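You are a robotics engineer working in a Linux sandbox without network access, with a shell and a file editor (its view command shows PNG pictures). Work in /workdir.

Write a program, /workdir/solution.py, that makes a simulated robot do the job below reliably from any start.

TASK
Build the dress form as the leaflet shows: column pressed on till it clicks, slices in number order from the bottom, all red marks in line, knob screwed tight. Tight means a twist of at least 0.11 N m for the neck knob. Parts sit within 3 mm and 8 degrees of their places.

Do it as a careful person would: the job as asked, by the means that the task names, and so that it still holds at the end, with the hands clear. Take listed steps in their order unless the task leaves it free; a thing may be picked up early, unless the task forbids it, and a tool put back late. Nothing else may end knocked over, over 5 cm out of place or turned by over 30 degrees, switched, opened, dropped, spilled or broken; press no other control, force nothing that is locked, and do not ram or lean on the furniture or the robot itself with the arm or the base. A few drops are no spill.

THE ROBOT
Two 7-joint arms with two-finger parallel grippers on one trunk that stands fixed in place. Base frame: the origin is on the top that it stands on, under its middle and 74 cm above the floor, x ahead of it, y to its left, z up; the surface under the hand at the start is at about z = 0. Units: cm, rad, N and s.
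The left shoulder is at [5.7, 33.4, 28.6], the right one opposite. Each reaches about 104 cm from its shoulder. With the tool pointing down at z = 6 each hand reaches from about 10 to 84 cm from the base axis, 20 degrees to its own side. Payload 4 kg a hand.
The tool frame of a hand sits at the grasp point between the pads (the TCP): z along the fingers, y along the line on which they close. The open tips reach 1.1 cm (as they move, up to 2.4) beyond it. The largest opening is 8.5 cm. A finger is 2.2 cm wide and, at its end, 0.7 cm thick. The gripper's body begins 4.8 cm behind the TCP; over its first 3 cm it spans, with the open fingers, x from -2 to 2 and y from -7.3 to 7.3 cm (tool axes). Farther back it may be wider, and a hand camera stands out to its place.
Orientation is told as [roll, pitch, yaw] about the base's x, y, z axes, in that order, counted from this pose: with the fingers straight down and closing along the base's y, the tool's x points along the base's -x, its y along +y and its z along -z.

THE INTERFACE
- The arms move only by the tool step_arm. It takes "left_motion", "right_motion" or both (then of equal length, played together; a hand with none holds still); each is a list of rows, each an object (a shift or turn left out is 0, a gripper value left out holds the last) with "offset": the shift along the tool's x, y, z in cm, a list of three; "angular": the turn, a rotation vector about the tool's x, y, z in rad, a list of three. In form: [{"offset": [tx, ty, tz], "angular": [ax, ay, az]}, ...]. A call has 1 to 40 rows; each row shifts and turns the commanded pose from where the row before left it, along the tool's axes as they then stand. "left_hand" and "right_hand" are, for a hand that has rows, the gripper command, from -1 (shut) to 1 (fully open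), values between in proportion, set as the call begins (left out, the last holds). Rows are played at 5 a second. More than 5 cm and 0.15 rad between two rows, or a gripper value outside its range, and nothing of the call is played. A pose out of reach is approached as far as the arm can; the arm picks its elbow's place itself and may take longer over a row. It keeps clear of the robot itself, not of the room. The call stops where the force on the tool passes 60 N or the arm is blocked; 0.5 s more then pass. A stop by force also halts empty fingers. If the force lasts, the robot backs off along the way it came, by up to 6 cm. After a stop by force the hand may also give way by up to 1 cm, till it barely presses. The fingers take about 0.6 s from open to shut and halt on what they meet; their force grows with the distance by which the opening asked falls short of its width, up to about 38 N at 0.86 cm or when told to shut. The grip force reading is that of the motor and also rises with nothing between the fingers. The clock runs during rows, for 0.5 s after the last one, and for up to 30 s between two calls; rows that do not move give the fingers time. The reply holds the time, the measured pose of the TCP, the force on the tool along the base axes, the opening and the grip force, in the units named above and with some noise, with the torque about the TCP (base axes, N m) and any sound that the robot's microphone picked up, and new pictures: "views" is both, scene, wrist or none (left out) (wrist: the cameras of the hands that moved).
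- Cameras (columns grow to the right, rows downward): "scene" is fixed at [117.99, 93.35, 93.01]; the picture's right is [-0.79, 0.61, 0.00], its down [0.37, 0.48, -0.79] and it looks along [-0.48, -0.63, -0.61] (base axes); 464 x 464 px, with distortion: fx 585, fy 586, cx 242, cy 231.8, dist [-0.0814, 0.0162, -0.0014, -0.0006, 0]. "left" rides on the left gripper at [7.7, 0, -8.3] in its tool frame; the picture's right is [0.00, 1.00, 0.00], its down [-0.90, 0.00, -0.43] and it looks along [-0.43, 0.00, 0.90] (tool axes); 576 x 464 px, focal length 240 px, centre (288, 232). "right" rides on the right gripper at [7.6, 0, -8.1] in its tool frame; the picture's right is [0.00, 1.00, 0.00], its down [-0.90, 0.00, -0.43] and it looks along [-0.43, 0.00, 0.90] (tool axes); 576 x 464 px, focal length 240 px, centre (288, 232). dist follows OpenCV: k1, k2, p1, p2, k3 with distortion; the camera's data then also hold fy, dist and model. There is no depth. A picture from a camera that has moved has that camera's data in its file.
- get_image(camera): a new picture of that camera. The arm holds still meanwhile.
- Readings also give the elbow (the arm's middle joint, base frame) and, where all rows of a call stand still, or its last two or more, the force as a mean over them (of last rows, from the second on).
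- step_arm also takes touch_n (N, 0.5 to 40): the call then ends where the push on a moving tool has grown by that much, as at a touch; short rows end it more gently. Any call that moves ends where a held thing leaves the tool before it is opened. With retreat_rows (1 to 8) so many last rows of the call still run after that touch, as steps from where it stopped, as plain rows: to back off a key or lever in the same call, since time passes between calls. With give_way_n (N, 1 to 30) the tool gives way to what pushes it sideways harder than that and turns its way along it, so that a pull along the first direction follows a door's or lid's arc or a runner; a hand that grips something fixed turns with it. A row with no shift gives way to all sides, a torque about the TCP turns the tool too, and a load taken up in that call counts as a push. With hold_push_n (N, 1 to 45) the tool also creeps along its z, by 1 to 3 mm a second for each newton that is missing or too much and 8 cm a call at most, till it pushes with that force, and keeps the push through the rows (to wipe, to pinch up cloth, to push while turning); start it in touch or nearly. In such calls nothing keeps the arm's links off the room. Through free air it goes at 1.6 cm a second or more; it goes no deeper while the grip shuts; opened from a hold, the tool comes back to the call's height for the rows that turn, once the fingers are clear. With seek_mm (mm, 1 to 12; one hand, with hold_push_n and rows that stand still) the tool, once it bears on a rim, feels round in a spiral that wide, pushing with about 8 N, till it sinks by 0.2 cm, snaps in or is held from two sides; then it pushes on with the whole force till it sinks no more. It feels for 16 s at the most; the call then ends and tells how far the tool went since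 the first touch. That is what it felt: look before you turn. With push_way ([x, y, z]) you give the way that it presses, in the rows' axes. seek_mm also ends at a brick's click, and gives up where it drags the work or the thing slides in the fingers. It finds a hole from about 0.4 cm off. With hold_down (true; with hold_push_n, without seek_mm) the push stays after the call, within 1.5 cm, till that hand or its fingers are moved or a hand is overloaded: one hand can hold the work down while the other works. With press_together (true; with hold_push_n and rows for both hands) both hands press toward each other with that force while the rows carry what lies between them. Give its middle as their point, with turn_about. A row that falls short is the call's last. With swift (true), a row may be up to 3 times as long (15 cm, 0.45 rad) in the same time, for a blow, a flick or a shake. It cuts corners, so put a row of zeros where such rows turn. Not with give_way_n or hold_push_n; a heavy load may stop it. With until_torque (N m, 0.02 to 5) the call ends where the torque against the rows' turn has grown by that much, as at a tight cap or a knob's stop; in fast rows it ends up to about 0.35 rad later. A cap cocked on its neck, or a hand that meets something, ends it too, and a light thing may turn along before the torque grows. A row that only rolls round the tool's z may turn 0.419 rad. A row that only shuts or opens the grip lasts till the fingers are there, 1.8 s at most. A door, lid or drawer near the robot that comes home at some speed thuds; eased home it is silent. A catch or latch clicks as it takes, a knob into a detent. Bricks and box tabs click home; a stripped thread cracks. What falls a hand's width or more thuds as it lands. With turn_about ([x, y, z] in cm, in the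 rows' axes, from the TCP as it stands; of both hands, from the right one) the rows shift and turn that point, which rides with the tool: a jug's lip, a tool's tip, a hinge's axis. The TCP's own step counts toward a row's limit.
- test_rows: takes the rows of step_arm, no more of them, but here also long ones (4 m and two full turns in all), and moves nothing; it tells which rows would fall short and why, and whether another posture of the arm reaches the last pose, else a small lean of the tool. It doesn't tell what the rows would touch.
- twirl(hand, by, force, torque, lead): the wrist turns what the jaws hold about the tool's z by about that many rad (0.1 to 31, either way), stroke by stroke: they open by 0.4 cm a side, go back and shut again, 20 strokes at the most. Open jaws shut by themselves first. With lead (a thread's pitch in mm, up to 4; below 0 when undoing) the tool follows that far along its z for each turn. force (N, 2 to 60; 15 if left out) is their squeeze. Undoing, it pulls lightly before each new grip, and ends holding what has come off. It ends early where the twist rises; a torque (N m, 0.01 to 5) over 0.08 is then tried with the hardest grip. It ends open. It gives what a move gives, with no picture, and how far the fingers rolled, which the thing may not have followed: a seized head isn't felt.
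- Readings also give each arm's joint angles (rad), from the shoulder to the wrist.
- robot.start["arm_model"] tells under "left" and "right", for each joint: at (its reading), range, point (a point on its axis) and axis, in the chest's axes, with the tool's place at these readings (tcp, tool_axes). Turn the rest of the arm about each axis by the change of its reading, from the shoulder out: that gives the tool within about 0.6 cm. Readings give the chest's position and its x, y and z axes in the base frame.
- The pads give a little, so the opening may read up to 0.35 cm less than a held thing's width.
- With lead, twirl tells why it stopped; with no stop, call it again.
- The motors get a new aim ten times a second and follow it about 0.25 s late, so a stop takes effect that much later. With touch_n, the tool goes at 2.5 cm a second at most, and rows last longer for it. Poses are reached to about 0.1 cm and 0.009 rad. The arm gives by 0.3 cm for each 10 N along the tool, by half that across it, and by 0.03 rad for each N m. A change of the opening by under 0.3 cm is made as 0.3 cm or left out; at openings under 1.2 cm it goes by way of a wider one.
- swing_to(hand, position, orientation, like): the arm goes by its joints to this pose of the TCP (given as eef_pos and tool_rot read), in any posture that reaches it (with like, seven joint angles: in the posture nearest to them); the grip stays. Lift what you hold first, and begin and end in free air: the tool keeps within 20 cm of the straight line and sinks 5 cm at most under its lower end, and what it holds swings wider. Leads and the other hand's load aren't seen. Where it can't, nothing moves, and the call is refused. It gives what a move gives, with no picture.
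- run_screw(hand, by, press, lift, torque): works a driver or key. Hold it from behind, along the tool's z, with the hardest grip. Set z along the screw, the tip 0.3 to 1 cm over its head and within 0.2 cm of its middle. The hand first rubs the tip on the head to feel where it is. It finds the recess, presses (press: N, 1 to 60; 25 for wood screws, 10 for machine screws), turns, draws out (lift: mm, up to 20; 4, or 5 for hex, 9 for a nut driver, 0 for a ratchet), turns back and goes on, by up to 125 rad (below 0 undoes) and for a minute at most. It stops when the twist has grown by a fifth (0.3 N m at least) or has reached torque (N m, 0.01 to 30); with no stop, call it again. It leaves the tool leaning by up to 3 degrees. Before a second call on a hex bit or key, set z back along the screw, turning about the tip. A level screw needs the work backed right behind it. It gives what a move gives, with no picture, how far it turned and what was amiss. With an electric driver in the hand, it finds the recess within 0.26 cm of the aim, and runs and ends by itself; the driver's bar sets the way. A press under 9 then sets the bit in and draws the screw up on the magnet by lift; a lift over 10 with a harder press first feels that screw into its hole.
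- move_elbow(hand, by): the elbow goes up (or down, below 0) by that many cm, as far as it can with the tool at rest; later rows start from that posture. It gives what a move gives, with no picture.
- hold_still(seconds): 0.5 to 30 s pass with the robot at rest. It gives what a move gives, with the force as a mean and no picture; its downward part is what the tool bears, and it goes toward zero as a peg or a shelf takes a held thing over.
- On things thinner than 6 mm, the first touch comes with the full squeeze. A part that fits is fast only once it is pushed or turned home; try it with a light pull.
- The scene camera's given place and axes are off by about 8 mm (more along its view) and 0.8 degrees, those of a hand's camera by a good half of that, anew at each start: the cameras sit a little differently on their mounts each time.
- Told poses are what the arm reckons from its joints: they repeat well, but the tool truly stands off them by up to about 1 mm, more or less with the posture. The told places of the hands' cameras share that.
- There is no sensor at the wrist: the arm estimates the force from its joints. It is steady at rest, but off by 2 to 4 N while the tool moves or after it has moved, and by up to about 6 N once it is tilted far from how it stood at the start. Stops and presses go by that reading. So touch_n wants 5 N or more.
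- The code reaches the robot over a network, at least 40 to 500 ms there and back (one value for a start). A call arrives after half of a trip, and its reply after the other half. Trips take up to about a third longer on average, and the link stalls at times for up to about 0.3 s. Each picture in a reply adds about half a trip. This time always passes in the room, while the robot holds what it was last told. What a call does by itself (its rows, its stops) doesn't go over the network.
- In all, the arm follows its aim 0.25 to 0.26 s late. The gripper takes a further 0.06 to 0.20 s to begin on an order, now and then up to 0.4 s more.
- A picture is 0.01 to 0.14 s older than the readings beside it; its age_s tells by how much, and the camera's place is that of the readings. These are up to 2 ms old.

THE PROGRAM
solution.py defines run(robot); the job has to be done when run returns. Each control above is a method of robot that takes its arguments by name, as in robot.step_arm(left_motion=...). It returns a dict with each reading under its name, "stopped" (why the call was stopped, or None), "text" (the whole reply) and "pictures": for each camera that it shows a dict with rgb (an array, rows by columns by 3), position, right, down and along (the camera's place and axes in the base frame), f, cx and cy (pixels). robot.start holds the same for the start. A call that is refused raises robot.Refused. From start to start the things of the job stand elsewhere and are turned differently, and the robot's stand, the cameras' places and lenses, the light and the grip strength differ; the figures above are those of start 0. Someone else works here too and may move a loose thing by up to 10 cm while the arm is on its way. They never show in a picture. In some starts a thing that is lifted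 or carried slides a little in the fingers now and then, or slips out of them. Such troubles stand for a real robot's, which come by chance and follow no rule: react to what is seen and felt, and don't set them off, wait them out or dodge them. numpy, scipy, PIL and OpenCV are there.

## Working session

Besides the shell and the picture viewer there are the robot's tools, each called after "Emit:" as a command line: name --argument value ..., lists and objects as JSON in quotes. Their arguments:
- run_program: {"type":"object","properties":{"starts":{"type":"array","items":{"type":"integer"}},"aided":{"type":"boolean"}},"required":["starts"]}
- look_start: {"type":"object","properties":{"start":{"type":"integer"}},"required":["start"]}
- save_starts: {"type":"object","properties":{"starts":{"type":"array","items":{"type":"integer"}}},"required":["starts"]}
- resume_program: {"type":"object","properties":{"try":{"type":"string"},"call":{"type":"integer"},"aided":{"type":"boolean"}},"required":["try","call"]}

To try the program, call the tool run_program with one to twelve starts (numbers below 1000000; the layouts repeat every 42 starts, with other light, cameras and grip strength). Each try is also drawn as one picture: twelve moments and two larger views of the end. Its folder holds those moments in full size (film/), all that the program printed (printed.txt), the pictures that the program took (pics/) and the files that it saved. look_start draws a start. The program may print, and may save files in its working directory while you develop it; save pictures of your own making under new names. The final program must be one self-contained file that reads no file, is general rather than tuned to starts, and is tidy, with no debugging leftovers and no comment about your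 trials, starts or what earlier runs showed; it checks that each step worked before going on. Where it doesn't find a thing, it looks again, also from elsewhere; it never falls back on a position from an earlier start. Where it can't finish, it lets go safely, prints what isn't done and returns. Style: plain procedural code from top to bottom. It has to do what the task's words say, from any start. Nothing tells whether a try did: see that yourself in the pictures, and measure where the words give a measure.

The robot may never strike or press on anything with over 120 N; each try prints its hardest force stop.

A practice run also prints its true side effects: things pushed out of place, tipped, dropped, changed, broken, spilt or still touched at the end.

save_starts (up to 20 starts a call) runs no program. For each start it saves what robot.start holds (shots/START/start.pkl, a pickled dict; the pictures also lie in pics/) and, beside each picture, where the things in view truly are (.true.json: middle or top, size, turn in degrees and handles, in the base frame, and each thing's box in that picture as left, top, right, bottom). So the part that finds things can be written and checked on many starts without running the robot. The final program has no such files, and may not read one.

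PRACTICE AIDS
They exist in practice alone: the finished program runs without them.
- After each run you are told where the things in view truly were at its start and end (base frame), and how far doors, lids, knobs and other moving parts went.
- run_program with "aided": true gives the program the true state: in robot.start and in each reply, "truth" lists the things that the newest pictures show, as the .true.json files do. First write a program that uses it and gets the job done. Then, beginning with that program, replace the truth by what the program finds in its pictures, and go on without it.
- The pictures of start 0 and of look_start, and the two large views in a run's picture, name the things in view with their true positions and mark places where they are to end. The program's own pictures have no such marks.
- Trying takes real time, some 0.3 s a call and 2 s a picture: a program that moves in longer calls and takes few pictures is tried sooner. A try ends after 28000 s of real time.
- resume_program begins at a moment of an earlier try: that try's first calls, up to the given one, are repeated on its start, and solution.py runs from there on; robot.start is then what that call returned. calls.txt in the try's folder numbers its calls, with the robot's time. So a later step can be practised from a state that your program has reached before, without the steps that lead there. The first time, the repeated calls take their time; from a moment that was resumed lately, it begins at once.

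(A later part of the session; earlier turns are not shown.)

```bash
cd /workdir/dev; cat p2_arm.py
```

```text
# ---------------------------------------------------------------- the arms and the room around them

def set_up(robot):
    state.clear()
    state.update(robot=robot, reply=robot.start, arm={}, fixtures={}, heard="", failed=[],
                 bracing=None, braces={hand: None for hand in HANDS},
                 parts={name: {"pose": None, "score": 0.0, "built": False} for name in ORDER},
                 mount={hand: np.eye(4) for hand in HANDS}, load={hand: None for hand in HANDS},
                 opening={hand: FULL_OPENING for hand in HANDS},
                 aim={hand: None for hand in HANDS})
    state["views"] = []  #D
    chest = np.array(robot.start["chest position"])
    for hand in HANDS:
        model = robot.start["arm_model"][hand]
        axes = unit(np.array(model["axis"]))
        state["arm"][hand] = {
            "at": np.array(model["at"]), "range": np.array(model["range"]), "axes": axes,
            "cross": np.cross(np.eye(3)[None], axes[:, None]), "points": np.array(model["point"]) + chest,
            "tool": pose(np.array(model["tcp"]) + chest, np.array(model["tool_axes"]).T)}
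        base = state["arm"][hand]["points"][0]
        state["fixtures"][hand + " base"] = block(shift(base[0], base[1], 0), 4.8, 4.8, 0, 20, 4.8)
    state["fixtures"]["table"] = block(np.eye(4), 300, 300, -20, 0, 0)


def tool(hand):
    reply = state["reply"]
    axes = Rotation.from_euler("xyz", reply[hand + "_tool_rot"]).as_matrix() @ DOWNWARD
    return pose(reply[hand + "_eef_pos"], axes)


def joints(hand):
    return np.array(state["reply"][hand + "_joint angles"], float)


def width_of(hand):
    return state["reply"][hand + "_grip_width"]


def holds(hand):
    return state["load"][hand] is not None


def other(hand):
    return HANDS[hand == "left"]


def chain(hand, angles):
    """For each row of joint angles: the tool's pose and each joint's place and axis."""
    arm, count = state["arm"][hand], len(angles)
    axes, place = np.tile(np.eye(3), (count, 1, 1)), np.zeros((count, 3))
    points, spins = np.empty((count, 7, 3)), np.empty((count, 7, 3))
    for k in range(7):
        points[:, k], spins[:, k] = axes @ arm["points"][k] + place, axes @ arm["axes"][k]
        by, cross = (angles[:, k] - arm["at"][k])[:, None, None], arm["cross"][k]
        axes = axes @ (np.eye(3) + np.sin(by) * cross + (1 - np.cos(by)) * (cross @ cross))
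        place = points[:, k] - axes @ arm["points"][k]
    frames = np.tile(np.eye(4), (count, 1, 1))
    frames[:, :3, :3], frames[:, :3, 3] = axes, place
    return frames @ arm["tool"], points, spins


def follow(hand, angles, goals, steps):
    """Joint angles that bring the tool to the goals by the least change, and the misses in cm."""
    for step in range(steps + 1):
        frames, points, spins = chain(hand, angles)
        error = np.hstack([(goals[:, :3, 3] - frames[:, :3, 3]) / 40,
                           rotation_vector(goals[:, :3, :3] @ frames[:, :3, :3].transpose(0, 2, 1))])
        size = np.linalg.norm(error, axis=1, keepdims=True)
        if step == steps:
            return angles, 40 * size[:, 0]
        slope = np.concatenate([np.cross(spins, frames[:, None, :3, 3] - points) / 40, spins], axis=2)
        normal = slope.transpose(0, 2, 1) @ slope + 4e-4 * np.eye(6)
        pull = error * np.minimum(1, 0.5 / (size + 1e-9))
        angles = angles + (slope @ np.linalg.solve(normal, pull[..., None]))[..., 0]
        angles[:, 3] = np.clip(angles[:, 3], 0.15, 2.8)


def posture(hand, goals, swivel=None):
    """Joint angles for tool poses, with the elbow up or swivelled aside, and the misses in cm."""
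    angles = np.zeros((len(goals), 7))
    (stretched,), (points,), (spins,) = chain(hand, angles[:1])
    upper, fore, grasp = np.diff(np.r_[points[[1, 3, 5], 2], stretched[2, 3]])
    wrist = goals[:, :3, 3] - grasp * goals[:, :3, 2] - points[1]
    span = np.linalg.norm(wrist, axis=1)
    angles[:, 0] = np.arctan2(wrist[:, 1], wrist[:, 0]) * spins[0, 2]
    angles[:, 3] = np.arccos(np.clip((span ** 2 - upper ** 2 - fore ** 2) / (2 * upper * fore), -0.9, 0.98))
    angles[:, 1] = np.arccos(wrist[:, 2] / span) - np.arctan2(fore * np.sin(angles[:, 3]), upper + fore * np.cos(angles[:, 3]))
    frames, _, spins = chain(hand, angles)
    axes = np.stack([np.cross(spins[:, 5], spins[:, 4]), spins[:, 5], spins[:, 4]], axis=2)
    left = axes.transpose(0, 2, 1) @ goals[:, :3, :3] @ frames[:, :3, :3].transpose(0, 2, 1) @ axes
    angles[:, 4], angles[:, 6] = np.arctan2(left[:, 1, 2], left[:, 0, 2]), np.arctan2(left[:, 2, 1], -left[:, 2, 0])
    angles[:, 5] = np.arccos(np.clip(left[:, 2, 2], -1, 1))
    angles, miss = follow(hand, angles, goals, 3)
    for _ in range(0 if swivel is None else 6):
        angles[:, 2] += swivel / 6
        angles, miss = follow(hand, angles, goals, 2)
    return wrap(angles), miss


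def joint_room(hand, angles):
    """How far postures are from the joints' ends, a stretched elbow and a straight wrist."""
    low, high = state["arm"][hand]["range"].T.copy()
    low[3], low[5] = 0.25, 0.2
    return np.minimum(angles - low, high - angles).min(axis=1)


def block(frame, half_x, half_y, bottom, top, rounding):
    """An obstacle: an upright prism with rounded corners."""
    return (inverse(frame @ shift(z=(bottom + top) / 2)),
            np.array([half_x - rounding, half_y - rounding, (top - bottom) / 2]), rounding)


def block_distance(obstacle, points):
    back, half, rounding = obstacle
    beyond = np.abs(carry(back, points)) - half
    side = (np.hypot(np.maximum(beyond[..., 0], 0), np.maximum(beyond[..., 1], 0))
            + np.minimum(np.maximum(beyond[..., 0], beyond[..., 1]), 0) - rounding)
    return (np.hypot(np.maximum(side, 0), np.maximum(beyond[..., 2], 0))
            + np.minimum(np.maximum(side, beyond[..., 2]), 0))


def tip_reach(opening):
    """How far the fingertips stand beyond the TCP at this opening."""
    return min(2.42, 5.72 * math.sqrt(1 - ((opening / 2 - 0.5) / 5.72) ** 2) - 3.22)


def hand_spheres(opening):
    """Spheres (x, y, z, radius in the tool frame) round the fingers, the gripper and its camera."""
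    tip, half = tip_reach(opening), opening / 2
    spheres = [(0, 0, -8, 3.0), (7.9, 0, -9.9, 2.6), (5, 0, -11.5, 1.5), (-4.3, 0, -10.3, 2.8)]
    spheres += [(0, 0, z, 4.7) for z in (-13, -17, -21, -25, -29)]
    spheres += [(5.5, y, -15.4, 2.9) for y in (-3, 0, 3)]
    for side in (-1, 1):
        spheres += [(0, side * 2.2, -8.3, 2.6), (0, side * 5.6, -8.2, 2.2)]
        spheres += [(0, side * (half + out), tip - 5.4, 1.9) for out in (0.2, 1.8)]
        for x in (-1.05, 0, 1.05):
            spheres += [(x, side * (half + out), tip - 0.03, 0.03) for out in (0, 0.7)]
            spheres += [(x * 0.7, side * (half + 0.7), tip - back, 0.7) for back in (1.2, 2.2, 3.2)]
    return np.array(spheres)


def arm_spheres(hand, angles, spheres, tools=None):
    """Middles and radii of spheres round the whole arm: first the links, then those on the tool."""
    frames, points, _ = chain(hand, angles)
    frames = frames if tools is None else tools
    share = np.linspace(0, 1, 6)[None, :, None]
    links = [points[:, a, None] * (1 - share) + points[:, b, None] * share for a, b in ((1, 3), (3, 5))]
    on_tool = spheres[:, :3] @ frames[:, :3, :3].transpose(0, 2, 1) + frames[:, None, :3, 3]
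    return np.concatenate(links + [on_tool], axis=1), np.r_[np.full(12, 5.5), spheres[:, 3]]


def obstacles(skip=()):
    found = [value for name, value in state["fixtures"].items() if name not in skip]
    for name, part in state["parts"].items():
        if name not in skip and part["pose"] is not None:
            found += [block(part["pose"], *size) for size in SHAPES[name]["blocks"]]
    return found


def clearance(hand, angles, spheres, skip=(), other_angles=None, tools=None):
    """The least distance in cm between the arm and anything else, for each posture."""
    middles, radii = arm_spheres(hand, angles, spheres, tools)
    least = np.full(len(angles), 9.0)
    for obstacle in obstacles(skip):
        near = block_distance(obstacle, middles[:, 12:].mean(axis=1)) < 32
        if near.any():
            gaps = block_distance(obstacle, middles[near, 6:]) - radii[6:]
            least[near] = np.minimum(least[near], gaps.min(axis=1))
    least = np.minimum(least, (block_distance(state["fixtures"]["leaflet"], middles[:, 2:12]) - 5.5).min(axis=1))
    shoulder = np.linalg.norm(middles[:, 12:] - middles[:, :1], axis=2) - radii[12:] - 7
    if other_angles is None:
        other_angles = joints(other(hand))
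    theirs, their_radii = arm_spheres(other(hand), other_angles[None], hand_spheres(3.5))
    big, their_big = (radii > 1.8) | bool(state["bracing"]), their_radii > 1.8
    between = (np.linalg.norm(middles[:, big, None] - theirs[0, their_big], axis=3)
               - radii[big, None] - their_radii[their_big] - 1.0)
    return np.minimum(least, np.minimum(shoulder.min(axis=1), between.min(axis=(1, 2))))


# ---------------------------------------------------------------- moving

def blend(start, end, share):
    """The pose that lies this share of the straight way from start to end."""
    by = rotation_vector(start[:3, :3].T @ end[:3, :3]) * share
    return pose(start[:3, 3] + (end[:3, 3] - start[:3, 3]) * share, start[:3, :3] @ turn(*by)[:3, :3])


def rows_through(start, frames, stride, twist):
    rows = []
    for frame in frames:
        distance, angle = apart(start, frame)
        count = max(1, math.ceil(max(distance / stride, angle / twist)))
        stages = [blend(start, frame, k / count) for k in range(count + 1)]
        for before, after in zip(stages, stages[1:]):
            step = inverse(before) @ after
            rows.append({"offset": step[:3, 3].round(6).tolist(),
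                         "angular": rotation_vector(step[:3, :3]).round(7).tolist()})
        start = frame
    return rows


def still(count):
    return [{"offset": [0.0, 0.0, 0.0]} for _ in range(count)]


def aim(hand):
    """The pose that the hand was last told, or its measured pose where that isn't known."""
    told, now = state["aim"][hand], tool(hand)
    if told is None:
        return now
    distance, angle = apart(told, now)
    return told if distance < 0.25 and angle < 0.02 else now


def command(side, control, **arguments):
    """Calls a control for one hand and notes the readings, the sounds and a part that has left the fingers.

    Tells whether the call ran to its end.
    """
    state["aim"][side] = None
    try:
        reply = state["reply"] = getattr(state["robot"], control)(**arguments)
    except state["robot"].Refused as refusal:  #D
        trace("REFUSED", control, refusal)  #D
        return False  #D
    except state["robot"].Refused:
        return False
    state["heard"] += reply["text"].partition("heard:")[2]
    if "heard:" in reply["text"]: trace("   heard", reply["text"].partition("heard:")[2].splitlines()[0])  #D
    if "left the tool" in reply["text"]:
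        trace("   left the tool", said(), width_of(side))  #D
        state["reply"] = state["robot"].hold_still(seconds=1)
    lost = [hand for hand in HANDS if holds(hand) and width_of(hand) < 0.3]
    for hand in lost:
        name, in_hand = state["load"][hand]
        frame, seat = tool(hand) @ in_hand, seat_of(name)
        trace("   LOST", name, show(frame), said())  #D
        height = seat[2, 3] + 0.4 if np.linalg.norm((frame - seat)[:2, 3]) < 2.5 else MAT_TOP
        state["parts"][name].update(pose=raised(frame, height - frame[2, 3]), score=0.0)
        state["load"][hand] = None
    return not (lost or reply["stopped"])


def move(hand, frames, opening=None, stride=4.9, twist=0.148, rest=0, **options):
    """Moves the tool straight through these poses. Tells whether it went all the way."""
    rows = rows_through(aim(hand), frames, stride, twist) + still(rest)
    if opening is not None:
        state["opening"][hand] = opening
        options[hand + "_hand"] = float(np.clip(2 * opening / FULL_OPENING - 1, -1, 1))
    goal = frames[-1] if frames else aim(hand)
    for first in range(0, len(rows), 40):
        if not command(hand, "step_arm", **{hand + "_motion": rows[first:first + 40]}, **options):
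            if "touch_n" not in options and "until_torque" not in options: trace("   stopped", said()[:300])  #D
            return False
    if "hold_push_n" not in options:
        state["aim"][hand] = goal
    return True


def yaw_and_lean(frame):
    lean = lean_to(-frame[:3, 2])
    return heading(turn(*-lean) @ frame @ pose(axes=DOWNWARD)), lean


def arcs(start, goal):
    """Ways up, over and down from start to goal at several heights, with either way of turning."""
    (yaw, lean), (end_yaw, end_lean) = yaw_and_lean(start), yaw_and_lean(goal)
    here, there = start[:3, 3], goal[:3, 3]
    short = wrap(end_yaw - yaw)
    aside = unit(np.cross(UP, there - here))
    low, ways = max(here[2], there[2]), []
    share = np.r_[np.zeros(5), np.linspace(0, 1, 25), np.ones(5)]
    leans = Rotation.from_rotvec(lean + np.outer(share, end_lean - lean)).as_matrix()
    for by in (short, short - math.copysign(2 * math.pi, short)):
        axes = leans @ Rotation.from_rotvec(np.outer(yaw + by * share, UP)).as_matrix() @ DOWNWARD
        for heights in [(here[2], there[2])] + [(max(low, z),) * 2 for z in (low, low + 5, low + 11, 33, 38)]:
            for bow in (0, -12, 12, -24, 24):
                first, last = np.r_[here[:2], heights[0]], np.r_[there[:2], heights[1]]
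                over = np.linspace(first, last, 25) + bow * np.outer(np.sin(np.linspace(0, math.pi, 25)), aside)
                places = np.vstack([np.linspace(here, first, 6)[:-1], over, np.linspace(last, there, 6)[1:]])
                frames = np.tile(np.eye(4), (len(places), 1, 1))
                frames[:, :3, :3], frames[:, :3, 3] = axes, places
                length = np.linalg.norm(np.diff(places, axis=0), axis=1).sum()
                ways.append((length + 20 * abs(by), frames))
    return np.array([frames for _, frames in sorted(ways, key=lambda way: way[0])])


def play(hand, angles, ways):
    """The joint angles along each way as the arm would follow it, and whether it can."""
    now, good, track = np.tile(angles, (len(ways), 1)), np.ones(len(ways), bool), []
    for k in range(ways.shape[1]):
        before = now
        now, miss = follow(hand, now, ways[:, k], 2)
        good &= (miss < 0.7) & (np.abs(now - before).max(axis=1) < 0.6)
        good &= joint_room(hand, now) > min(0.03, joint_room(hand, angles[None])[0] - 0.02)
        track.append(now)
    return np.stack(track, axis=1), good


def carried_spheres(hand, opening=None):
    """Spheres round the hand and what it holds."""
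    if not holds(hand):
        return hand_spheres(state["opening"][hand] if opening is None else opening)
    name, in_hand = state["load"][hand]
    skin = carry(in_hand, SHAPES[name]["skin"])
    return np.vstack([hand_spheres(width_of(hand)), np.c_[skin, np.zeros(len(skin))]])


def route(hand, goal, opening=None):
    """A clear way to the goal, or None."""
    ways, spheres = arcs(tool(hand), goal), carried_spheres(hand, opening)
    tracks, good = play(hand, joints(hand), ways)
    good &= joint_room(hand, tracks[:, -1]) > 0.04
    narrow = None
    for way, track in zip(ways[good], tracks[good]):
        gaps = clearance(hand, track, spheres, tools=way)
        from_start = np.linalg.norm(track - track[0], axis=1)
        to_end = np.linalg.norm(track - track[-1], axis=1)
        needed = np.minimum(1.5, np.minimum(gaps[0] + 3 * from_start, gaps[-1] + 3 * to_end) - 0.3)
        if gaps[-1] > 0 and (gaps >= needed).all():
            return way
        if narrow is None and gaps[-1] > 0 and (gaps >= np.minimum(needed, min(0.7, gaps[0] - 0.1))).all():
            narrow = way
    return narrow


def thinned(way):
    """The fewest poses of a way that still describe it within a few millimetres."""
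    kept, first = [], 0
    for last in range(2, len(way)):
        sizes = [apart(way[first], way[k]) for k in range(first + 1, last + 1)]
        spans = [distance + 20 * angle for distance, angle in sizes]
        misses = [apart(blend(way[first], way[last], span / (spans[-1] + 1e-9)), way[first + 1 + k])
                  for k, span in enumerate(spans)]
        if sizes[-1][1] > 1.5 or any(distance > 0.3 or angle > 0.02 for distance, angle in misses):
            first = last - 1
            kept.append(way[first])
    return kept + [way[-1]]


def swing(hand, goal, swivel=None):
    """Takes the arm by its joints to the goal, where that way is well clear. Tells whether it did."""
    angles, miss = posture(hand, goal[None], swivel)
    gaps = clearance(hand, np.linspace(joints(hand), angles[0], 40), carried_spheres(hand))
    if miss[0] > 0.15 or joint_room(hand, angles)[0] < 0.05 or gaps.min() < np.clip(min(gaps[0], gaps[-1]) - 0.3, 1, 3):
        return False
    orientation = Rotation.from_matrix(goal[:3, :3] @ DOWNWARD).as_euler("xyz")
    return command(hand, "swing_to", hand=hand, position=goal[:3, 3].tolist(), orientation=orientation.tolist(),
                   like=angles[0].tolist())


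def glide(hand, goal, opening=None, rest=0):
    """Brings the tool to the goal along a clear way. Tells whether it got there."""
    way = route(hand, goal, opening)
    if way is None or not move(hand, thinned(way), opening, rest=rest):
        return False
    distance, angle = apart(tool(hand), goal)
    if not (distance < 1.0 and angle < 0.05): trace("glide missed", hand, distance, angle, joints(hand), said()[:300])  #D
    return distance < 1.0 and angle < 0.05


def travel(hand, goal, opening=None, rest=0):
    """Like glide, but where that fails it rises, swings over the goal and comes down there."""
    loaded = holds(hand)
    if glide(hand, goal, opening, rest):
        return True
    trace("no glide", hand, joints(hand), goal[:3, 3].round(1))  #D
    for height in (22, 34):
        if holds(hand) == loaded and tool(hand)[2, 3] < height:
            glide(hand, raised(tool(hand), height - tool(hand)[2, 3]))
        if holds(hand) == loaded and swing(hand, raised(goal, max(0, height - goal[2, 3]))):
            return glide(hand, goal, opening, rest)
    return False


def raise_elbow(hand):
    """Brings an elbow that has drifted aside back up."""
    if abs(joints(hand)[2]) > 0.7 and not swing(hand, tool(hand)):
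        command(hand, "move_elbow", hand=hand, by=15)


def parking(hand):
    side = 1 if hand == "left" else -1
    return [tool_at((47, side * 54, 34), side * yaw) for yaw in (2.4, 1.6, 3.2, 0.8, 4.0, 0.0, 4.8)]


def parked_joints(hand):
    return posture(hand, np.array(parking(hand)[:1]))[0][0]


def is_parked(hand):
    return apart(tool(hand), parking(hand)[0])[0] < 3


def park(hand):
    """Takes a hand out of the other one's way."""
    if not is_parked(hand):
        spots = sorted(parking(hand), key=lambda spot: apart(spot, tool(hand))[1])
        if not any(glide(hand, spot) for spot in spots[:3]):
            travel(hand, parking(hand)[0])
        raise_elbow(hand)


def take_turn(hand):
    """Clears the stage for this hand."""
    if not state["bracing"]:
        park(other(hand))
    raise_elbow(hand)


def effort(hand, goals):
    """A small cost for the turn to each goal and for a change of hands."""
    angles = np.linalg.norm(rotation_vector(tool(hand)[:3, :3].T @ goals[:, :3, :3]), axis=1)
    return 0.08 * angles + 0.6 * is_parked(hand)


def ease(hand, goals, spheres, skip=(), least=0.0):
    """A cost for each tool pose: low where the arm reaches it freely, infinite where it doesn't."""
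    angles, miss = posture(hand, goals)
    room = joint_room(hand, angles)
    cost = np.full(len(goals), np.inf)
    good = (miss < 0.15) & (room > 0.06)
    if good.any():
        theirs = joints(other(hand)) if state["bracing"] else parked_joints(other(hand))
        gaps = clearance(hand, angles[good], spheres, skip, theirs, goals[good])
        cost[good] = np.where(gaps > least, 4 * np.maximum(0, 0.35 - room[good]) + 2 * np.maximum(0, 0.3 - gaps), np.inf)
    return cost


def trace(*a):  #D
    print("%6.1f" % state["reply"]["t"], *[np.round(x, 2) if isinstance(x, (float, np.ndarray)) else x for x in a], flush=True)  #D


def show(frame):  #D
    return "[%.2f %.2f %.2f yaw %.1f tilt %.1f]" % (*frame[:3, 3], math.degrees(heading(frame)), math.degrees(tilt(frame)))  #D


def said():  #D
    return " / ".join(line for line in state["reply"]["text"].splitlines() if not line.startswith(("left_", "right_", "chest", "t:", "left joints", "right joints")))  #D
```

```bash
cd /workdir/dev; cat p3_see.py p4_find.py
```

```text
# ---------------------------------------------------------------- pictures and fitting shapes to them

CAMERA_PLACE = (7.68, 0.0, -8.3)
TRIALS = np.random.default_rng(1).normal(size=(1500, 6))


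def make_view(picture, hand=None):
    """A picture with its camera's told pose, its colours as lightness and two hues, and the hand in it."""
    rgb = cv2.GaussianBlur(picture["rgb"].astype(np.float32), (0, 0), 0.6)
    red, green, blue = rgb.transpose(2, 0, 1)
    hues = [cv2.GaussianBlur(hue, (0, 0), 0.7) for hue in (1.5 * (red - green), green - blue)]
    axes = Rotation.from_matrix(np.c_[picture["right"], picture["down"], picture["along"]]).as_matrix()
    view = {"picture": picture, "hand": hand, "told": pose(picture["position"], axes), "rgb": rgb,
            "colour": np.dstack([rgb.mean(axis=2)] + hues), "free": np.ones(rgb.shape[:2], np.uint8),
            "glow": cv2.GaussianBlur(rgb.mean(axis=2), (0, 0), 3) + 15}
    if hand:
        view["tool"], view["opening"] = tool(hand), width_of(hand)
        view["free"] = free_of_hand(view)
    return view


def camera(view):
    return view["told"] @ state["mount"][view["hand"]] if view["hand"] else view["told"]


def to_pixels(view, seen):
    """Pixels of points given in the camera's frame."""
    picture, depth = view["picture"], np.maximum(seen[..., 2], 0.5)
    x, y = seen[..., 0] / depth, seen[..., 1] / depth
    if "dist" in picture:
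        k1, k2, p1, p2, k3 = picture["dist"]
        r2 = np.minimum(x * x + y * y, 2.5)
        gain = 1 + r2 * (k1 + r2 * (k2 + r2 * k3))
        x, y = x * gain + 2 * p1 * x * y + p2 * (r2 + 2 * x * x), y * gain + p1 * (r2 + 2 * y * y) + 2 * p2 * x * y
    return np.stack([picture["f"] * x + picture["cx"] - 0.5,
                     picture.get("fy", picture["f"]) * y + picture["cy"] - 0.5], axis=-1)


def project(view, points):
    return to_pixels(view, carry(inverse(camera(view)), points))


def sample(image, pixels, border=cv2.BORDER_REPLICATE):
    grid = pixels.reshape(len(pixels), -1, 2).astype(np.float32)
    values = cv2.remap(image, grid, None, cv2.INTER_LINEAR, borderMode=border)
    return values.reshape(pixels.shape[:-1] + image.shape[2:])


def is_free(view, pixels):
    return sample(view["free"], pixels, cv2.BORDER_CONSTANT) > 0


def free_of_hand(view):
    """A mask of the pixels in which the camera's own gripper doesn't show."""
    tip, half = tip_reach(view["opening"]), view["opening"] / 2
    boxes = [((-2.2, 2.2), (-8, 8), (-8.0, -5.3))]
    for side in (-1, 1):
        boxes += [((-1.2, 1.2), (side * (half + 0.05), side * (half + 1.5)), (tip - 4, tip + 0.1)),
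                  ((-2.0, 2.0), (side * (half - 0.2), side * (half + 3.3)), (tip - 6.5, tip - 3.7))]
    free = np.zeros(view["rgb"].shape[:2], np.uint8)
    free[3:-3, 3:-3] = 1
    for box in boxes:
        corners = np.array(np.meshgrid(*box)).reshape(3, -1).T
        pixels = project(view, carry(view["tool"], corners)).astype(np.int32)
        cv2.fillConvexPoly(free, cv2.convexHull(pixels), 0)
    return free


def visible_edges(view, name, frame):
    """The shape's outline and creases as this camera sees them: points, normals in the picture, weights."""
    edges = SHAPES[name]["edges"]
    sight = unit(carry(inverse(frame), camera(view)[:3, 3]) - edges[:, :3])
    first, second = np.sum(edges[:, 6:9] * sight, axis=1), np.sum(edges[:, 9:12] * sight, axis=1)
    crease = np.sum(edges[:, 6:9] * edges[:, 9:12], axis=1) < 0.6
    chosen = (first * second < 0) | (crease & (first > 0) & (second > 0))
    edges, sight = edges[chosen], sight[chosen]
    rays = edges[:, None, :3] + sight[:, None] * np.array([0.15, 0.35, 0.6, 1, 1.5, 2.2, 3])[:, None]
    hidden = np.zeros(len(edges), bool)
    for size in SHAPES[name].get("cores", ()):
        hidden |= (block_distance(block(np.eye(4), *size), rays) < 0).any(axis=1)
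    pixels = project(view, carry(frame, edges[:, :3]))
    along = project(view, carry(frame, edges[:, :3] + 0.02 * edges[:, 3:6])) - pixels
    shown = ~hidden & is_free(view, pixels)
    return edges[shown, :3], unit(along[shown])[:, ::-1] * (1, -1), edges[shown, 12]


def edge_profiles(view, pixels, normals, reach):
    """The change of colour at half-pixel steps along each normal, and the brightness there."""
    steps = np.arange(-math.ceil(2 * reach) - 1, math.ceil(2 * reach) + 2) / 2
    line = pixels[:, None] + steps[:, None] * normals[:, None]
    aside = normals[:, None, ::-1] * (1, -1)
    colours = sum(sample(view["colour"], line + by * aside) for by in (-1, 0, 1)) / 3
    change = np.linalg.norm(colours[:, 2:] - colours[:, :-2], axis=2)
    return steps[1:-1], change, sample(view["glow"], line[:, 1:-1])


def nudged(frame, by):
    return frame @ pose(by[:3], Rotation.from_rotvec(by[3:]).as_matrix())


def slopes(view, frame, points, normals):
    """How the edges move along their normals with the part's pose and with the camera's."""
    back = inverse(camera(view)) @ frame
    seen = carry(back, points)
    pixels = to_pixels(view, seen)
    push = np.stack([np.sum((to_pixels(view, seen + 0.01 * axis) - pixels) * normals, axis=1)
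                     for axis in np.eye(3)], axis=1) / 0.01
    local = push @ back[:3, :3]
    return pixels, np.c_[local, np.cross(points, local)], -np.c_[push, np.cross(seen, push)]


def nearest_edges(view, pixels, normals, reach):
    """The offset of the likeliest edge along each normal, and how clear it is."""
    steps, change, glow = edge_profiles(view, pixels, normals, reach + 0.5)
    before, middle, after = change[:, :-2], change[:, 1:-1], change[:, 2:]
    strength = np.where((middle >= before) & (middle > after), middle / glow[:, 1:-1], 0)
    worth = strength / (strength + 0.08)
    best = np.argmax(worth * np.exp(-(steps[1:-1] / reach) ** 2), axis=1)
    each = np.arange(len(best))
    low, peak, high = before[each, best], middle[each, best], after[each, best]
    offsets = steps[1:-1][best] + 0.25 * np.clip((high - low) / (2 * peak - low - high + 1e-9), -1, 1)
    return offsets, np.clip((strength[each, best] - 0.015) / 0.04, 0, 1)


def pixels_per_cm(view, frame):
    return view["picture"]["f"] / max(3.0, carry(inverse(camera(view)), frame[:3, 3])[2])


def scatter(name, frame, sizes, axes=np.eye(3)):
    """How a pose may be off, as a matrix: by these shifts along the axes and turns about the part's middle."""
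    local = frame[:3, :3].T @ axes
    spread = linalg.block_diag(local, local) * sizes
    spread[:3] += np.cross((0, 0, SHAPES[name]["height"] / 2), spread[3:].T).T
    return spread


def rough_fit(name, frame, views, spread):
    """The best of many poses scattered about this one."""
    trials = np.r_[np.zeros((1, 6)), TRIALS @ spread.T]
    score = np.zeros(len(trials))
    for view in views:
        points, normals, weights = visible_edges(view, name, frame)
        if len(points) < 10:
            continue
        pixels, slope, _ = slopes(view, frame, points, normals)
        moves = trials @ slope.T
        steps, change, glow = edge_profiles(view, pixels, normals, min(30, 2.5 * moves.std() + 2))
        worth = ndimage.gaussian_filter1d(change / (change + 0.1 * glow), 1 + moves.std() / 3, axis=1)
        index = np.clip(np.rint((moves - steps[0]) * 2), 0, len(steps) - 1).astype(int)
        score += worth[np.arange(len(points)), index] @ np.sqrt(weights) / np.sqrt(weights).sum()
    return nudged(frame, trials[np.argmax(score * (1 - 0.01 * np.r_[0, np.sum(TRIALS ** 2, axis=1)]))])


def adjust(items, views, reaches, mounts=False):
    """Fits the poses of items (name, pose, spread) to the edges in the views, if asked the cameras' mounts too."""
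    frames = [frame for _, frame, _ in items]
    first_mount, first_view = 6 * len(items), 6 * len(items) + 12
    cameras = np.r_[np.tile(np.repeat([0.5, 0.012] if mounts else [1e-6, 1e-6], 3), 2),
                    np.full(3 * len(views), 0.04 if len(views) > 1 else 1e-6)]
    prior = linalg.block_diag(*[np.linalg.inv(spread @ spread.T) for _, _, spread in items], np.diag(cameras ** -2.0))
    total = np.zeros(len(prior))
    for reach in reaches:
        groups = []
        for v, view in enumerate(views):
            sway = total[first_view + 3 * v:first_view + 3 * v + 3]
            swayed = dict(view, told=view["told"] @ shift(*sway))
            for k, (name, _, _) in enumerate(items):
                points, normals, weights = visible_edges(swayed, name, frames[k])
                if len(points) < 10:
                    continue
                pixels, by_part, by_camera = slopes(swayed, frames[k], points, normals)
                window = max(1.5, reach * pixels_per_cm(view, frames[k]))
                offsets, clear = nearest_edges(view, pixels, normals, window)
                columns = np.r_[6 * k + np.arange(6), first_mount + 6 * HANDS.index(view["hand"]) + np.arange(6),
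                                first_view + 3 * v + np.arange(3)]
                groups.append((columns, np.c_[by_part, by_camera, by_camera[:, :3]], offsets, weights * clear, window))
        step = np.zeros(len(prior))
        for narrowing in (1.0, 0.6, 0.35):
            normal, pull = prior.copy(), -prior @ total
            for columns, slope, offsets, weights, window in groups:
                misses = (offsets - slope @ step[columns]) / max(0.5, window * narrowing)
                weighted = slope.T * (weights / (1 + misses ** 2) ** 2)
                normal[np.ix_(columns, columns)] += weighted @ slope
                pull[columns] += weighted @ offsets
            step = np.linalg.solve(normal, pull)
        total += step
        frames = [nudged(frame, step[6 * k:6 * k + 6]) for k, frame in enumerate(frames)]
        if mounts:
            for h, hand in enumerate(HANDS):
                state["mount"][hand] = nudged(state["mount"][hand], step[first_mount + 6 * h:][:6])
    return frames


def agreement(name, frame, views):
    """The share of the shape's visible edges that the pictures show where they should be."""
    met, expected = 0.0, 1e-9
    for view in views:
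        points, normals, weights = visible_edges(view, name, frame)
        if len(points) >= 10:
            offsets, clear = nearest_edges(view, project(view, carry(frame, points)), normals, 2.0)
            met += np.sum(weights * clear * np.exp(-(offsets / 0.9) ** 2))
            expected += weights.sum()
    return met / expected


def fit(name, frame, views, sizes, axes=np.eye(3)):
    """The pose near this one at which the shape suits the views best."""
    spread = scatter(name, frame, sizes, axes)
    frame = rough_fit(name, frame, views, spread)
    if max(sizes[:3]) > 0.25:
        frame = rough_fit(name, frame, views, spread / 3)
    return adjust([(name, frame, spread)], views, (0.2, 0.12, 0.08, 0.05))[0]


# ---------------------------------------------------------------- taking pictures

def photograph(source):
    picture = state["robot"].get_image(camera=source)["pictures"][source]
    view = make_view(picture, source if source in HANDS else None)
    state["views"].append({k: view[k] for k in ("picture", "hand", "tool", "opening") if k in view})  #D
    return view


def viewpoints(target, distance, leans):
    """Tool poses whose camera has the target at this distance, clear of the fingers; their leans and yaws."""
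    frames, angles = [], []
    for lean in leans:
        for side in np.arange(8 if lean else 1) * math.pi / 4:
            for yaw in np.arange(12) * math.pi / 6:
                sight = shift(*target) @ turn(lean * math.cos(side), lean * math.sin(side)) @ tool_at((0, 0, 0), yaw)
                frames.append(sight @ shift(z=-distance) @ turn(y=0.14) @ inverse(shift(*CAMERA_PLACE)))
                angles.append((lean, yaw))
    return np.array(frames), np.array(angles)


def behind_stack(frames, target):
    """For each tool pose, whether the stack stands between its camera and the target."""
    if not state["parts"]["column"]["built"] or target[2] > 4:
        return np.zeros(len(frames), bool)
    top = state["parts"][last_built()]["pose"][:3, 3]
    sight = np.linspace(target, (frames @ shift(*CAMERA_PLACE))[:, :3, 3], 15)
    return ((np.linalg.norm(sight[..., :2] - top[:2], axis=2) < 6) & (sight[..., 2] < top[2] + 2)).any(axis=0)


def look_at(target, distance, hands=HANDS, yaw=None, period=2 * math.pi, leans=(0, 0.2, 0.4, 0.6, 0.8)):
    """A view of the target from the hand that gets there best, or None."""
    frames, angles = viewpoints(target, distance, leans)
    options = []
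    for hand in hands:
        if not holds(hand):
            cost = ease(hand, frames, hand_spheres(FULL_OPENING) + (0, 0, 0, 1.0)) + 3 * angles[:, 0]
            cost += effort(hand, frames) + 3 * behind_stack(frames, target)
            if yaw is not None:
                cost += 1.5 * np.abs((angles[:, 1] - yaw + period / 2) % period - period / 2)
            options += [(cost[k], hand, k) for k in np.argsort(cost)[:8] if np.isfinite(cost[k])]
    for _, hand, k in sorted(options)[:6]:
        take_turn(hand)
        if travel(hand, frames[k], FULL_OPENING, rest=2):
            return photograph(hand)
    return None


# ---------------------------------------------------------------- finding the mat

def plan_grid(frame, half_x, half_y, step, height):
    x, y = np.meshgrid(np.arange(-half_x, half_x + step / 2, step), np.arange(-half_y, half_y + step / 2, step),
                       indexing="ij")
    return carry(frame, np.dstack([x, y, np.full_like(x, height)]))


def greenness(rgb):
    red, green, blue = np.moveaxis(np.log(rgb + 8), -1, 0)
    return np.clip(np.minimum(green - red, green - blue + 0.25), -0.1, 0.3)


def find_mat(views, about, span, yaws, step):
    """The pose of the mat, x pointing away from the robot, and how much greener it is than its surroundings."""
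    best, belt = (-1, None), 3
    greens = [greenness(view["rgb"]) for view in views]
    inner, outer = ([int(round(2 * (half + more) / step)) | 1 for half in MAT_HALF] for more in (0, belt))
    for yaw in yaws:
        frame = about @ turn(z=yaw)
        grid = plan_grid(frame, MAT_HALF[0] + span + belt, MAT_HALF[1] + span + belt, step, MAT_TOP)
        green, seen = np.zeros(grid.shape[:2], np.float32), np.full(grid.shape[:2], 1e-3, np.float32)
        for view, values in zip(views, greens):
            pixels = project(view, grid)
            free = is_free(view, pixels)
            green, seen = green + free * sample(values, pixels), seen + free
        inside, whole = (ndimage.uniform_filter(green / seen, size, mode="constant") for size in (inner, outer))
        score = (inside - whole) / (1 - np.prod(inner) / np.prod(outer))
        k = np.unravel_index(np.argmax(score), score.shape)
        if score[k] > best[0]:
            best = (score[k], level((*grid[k][:2], 0), heading(frame)))
    score, mat = best
    return mat if mat[:2, 0] @ mat[:2, 3] > 0 else mat @ turn(z=math.pi), score


def note_mat(mat, top):
    state["mat"] = mat
    state["fixtures"]["mat"] = block(mat, *MAT_HALF, 0, top, 0)
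    state["fixtures"]["leaflet"] = block(mat @ shift(-19, -6, 0) @ turn(y=-0.42) @ shift(-10), 10, 25, 0, 32, 0)
```

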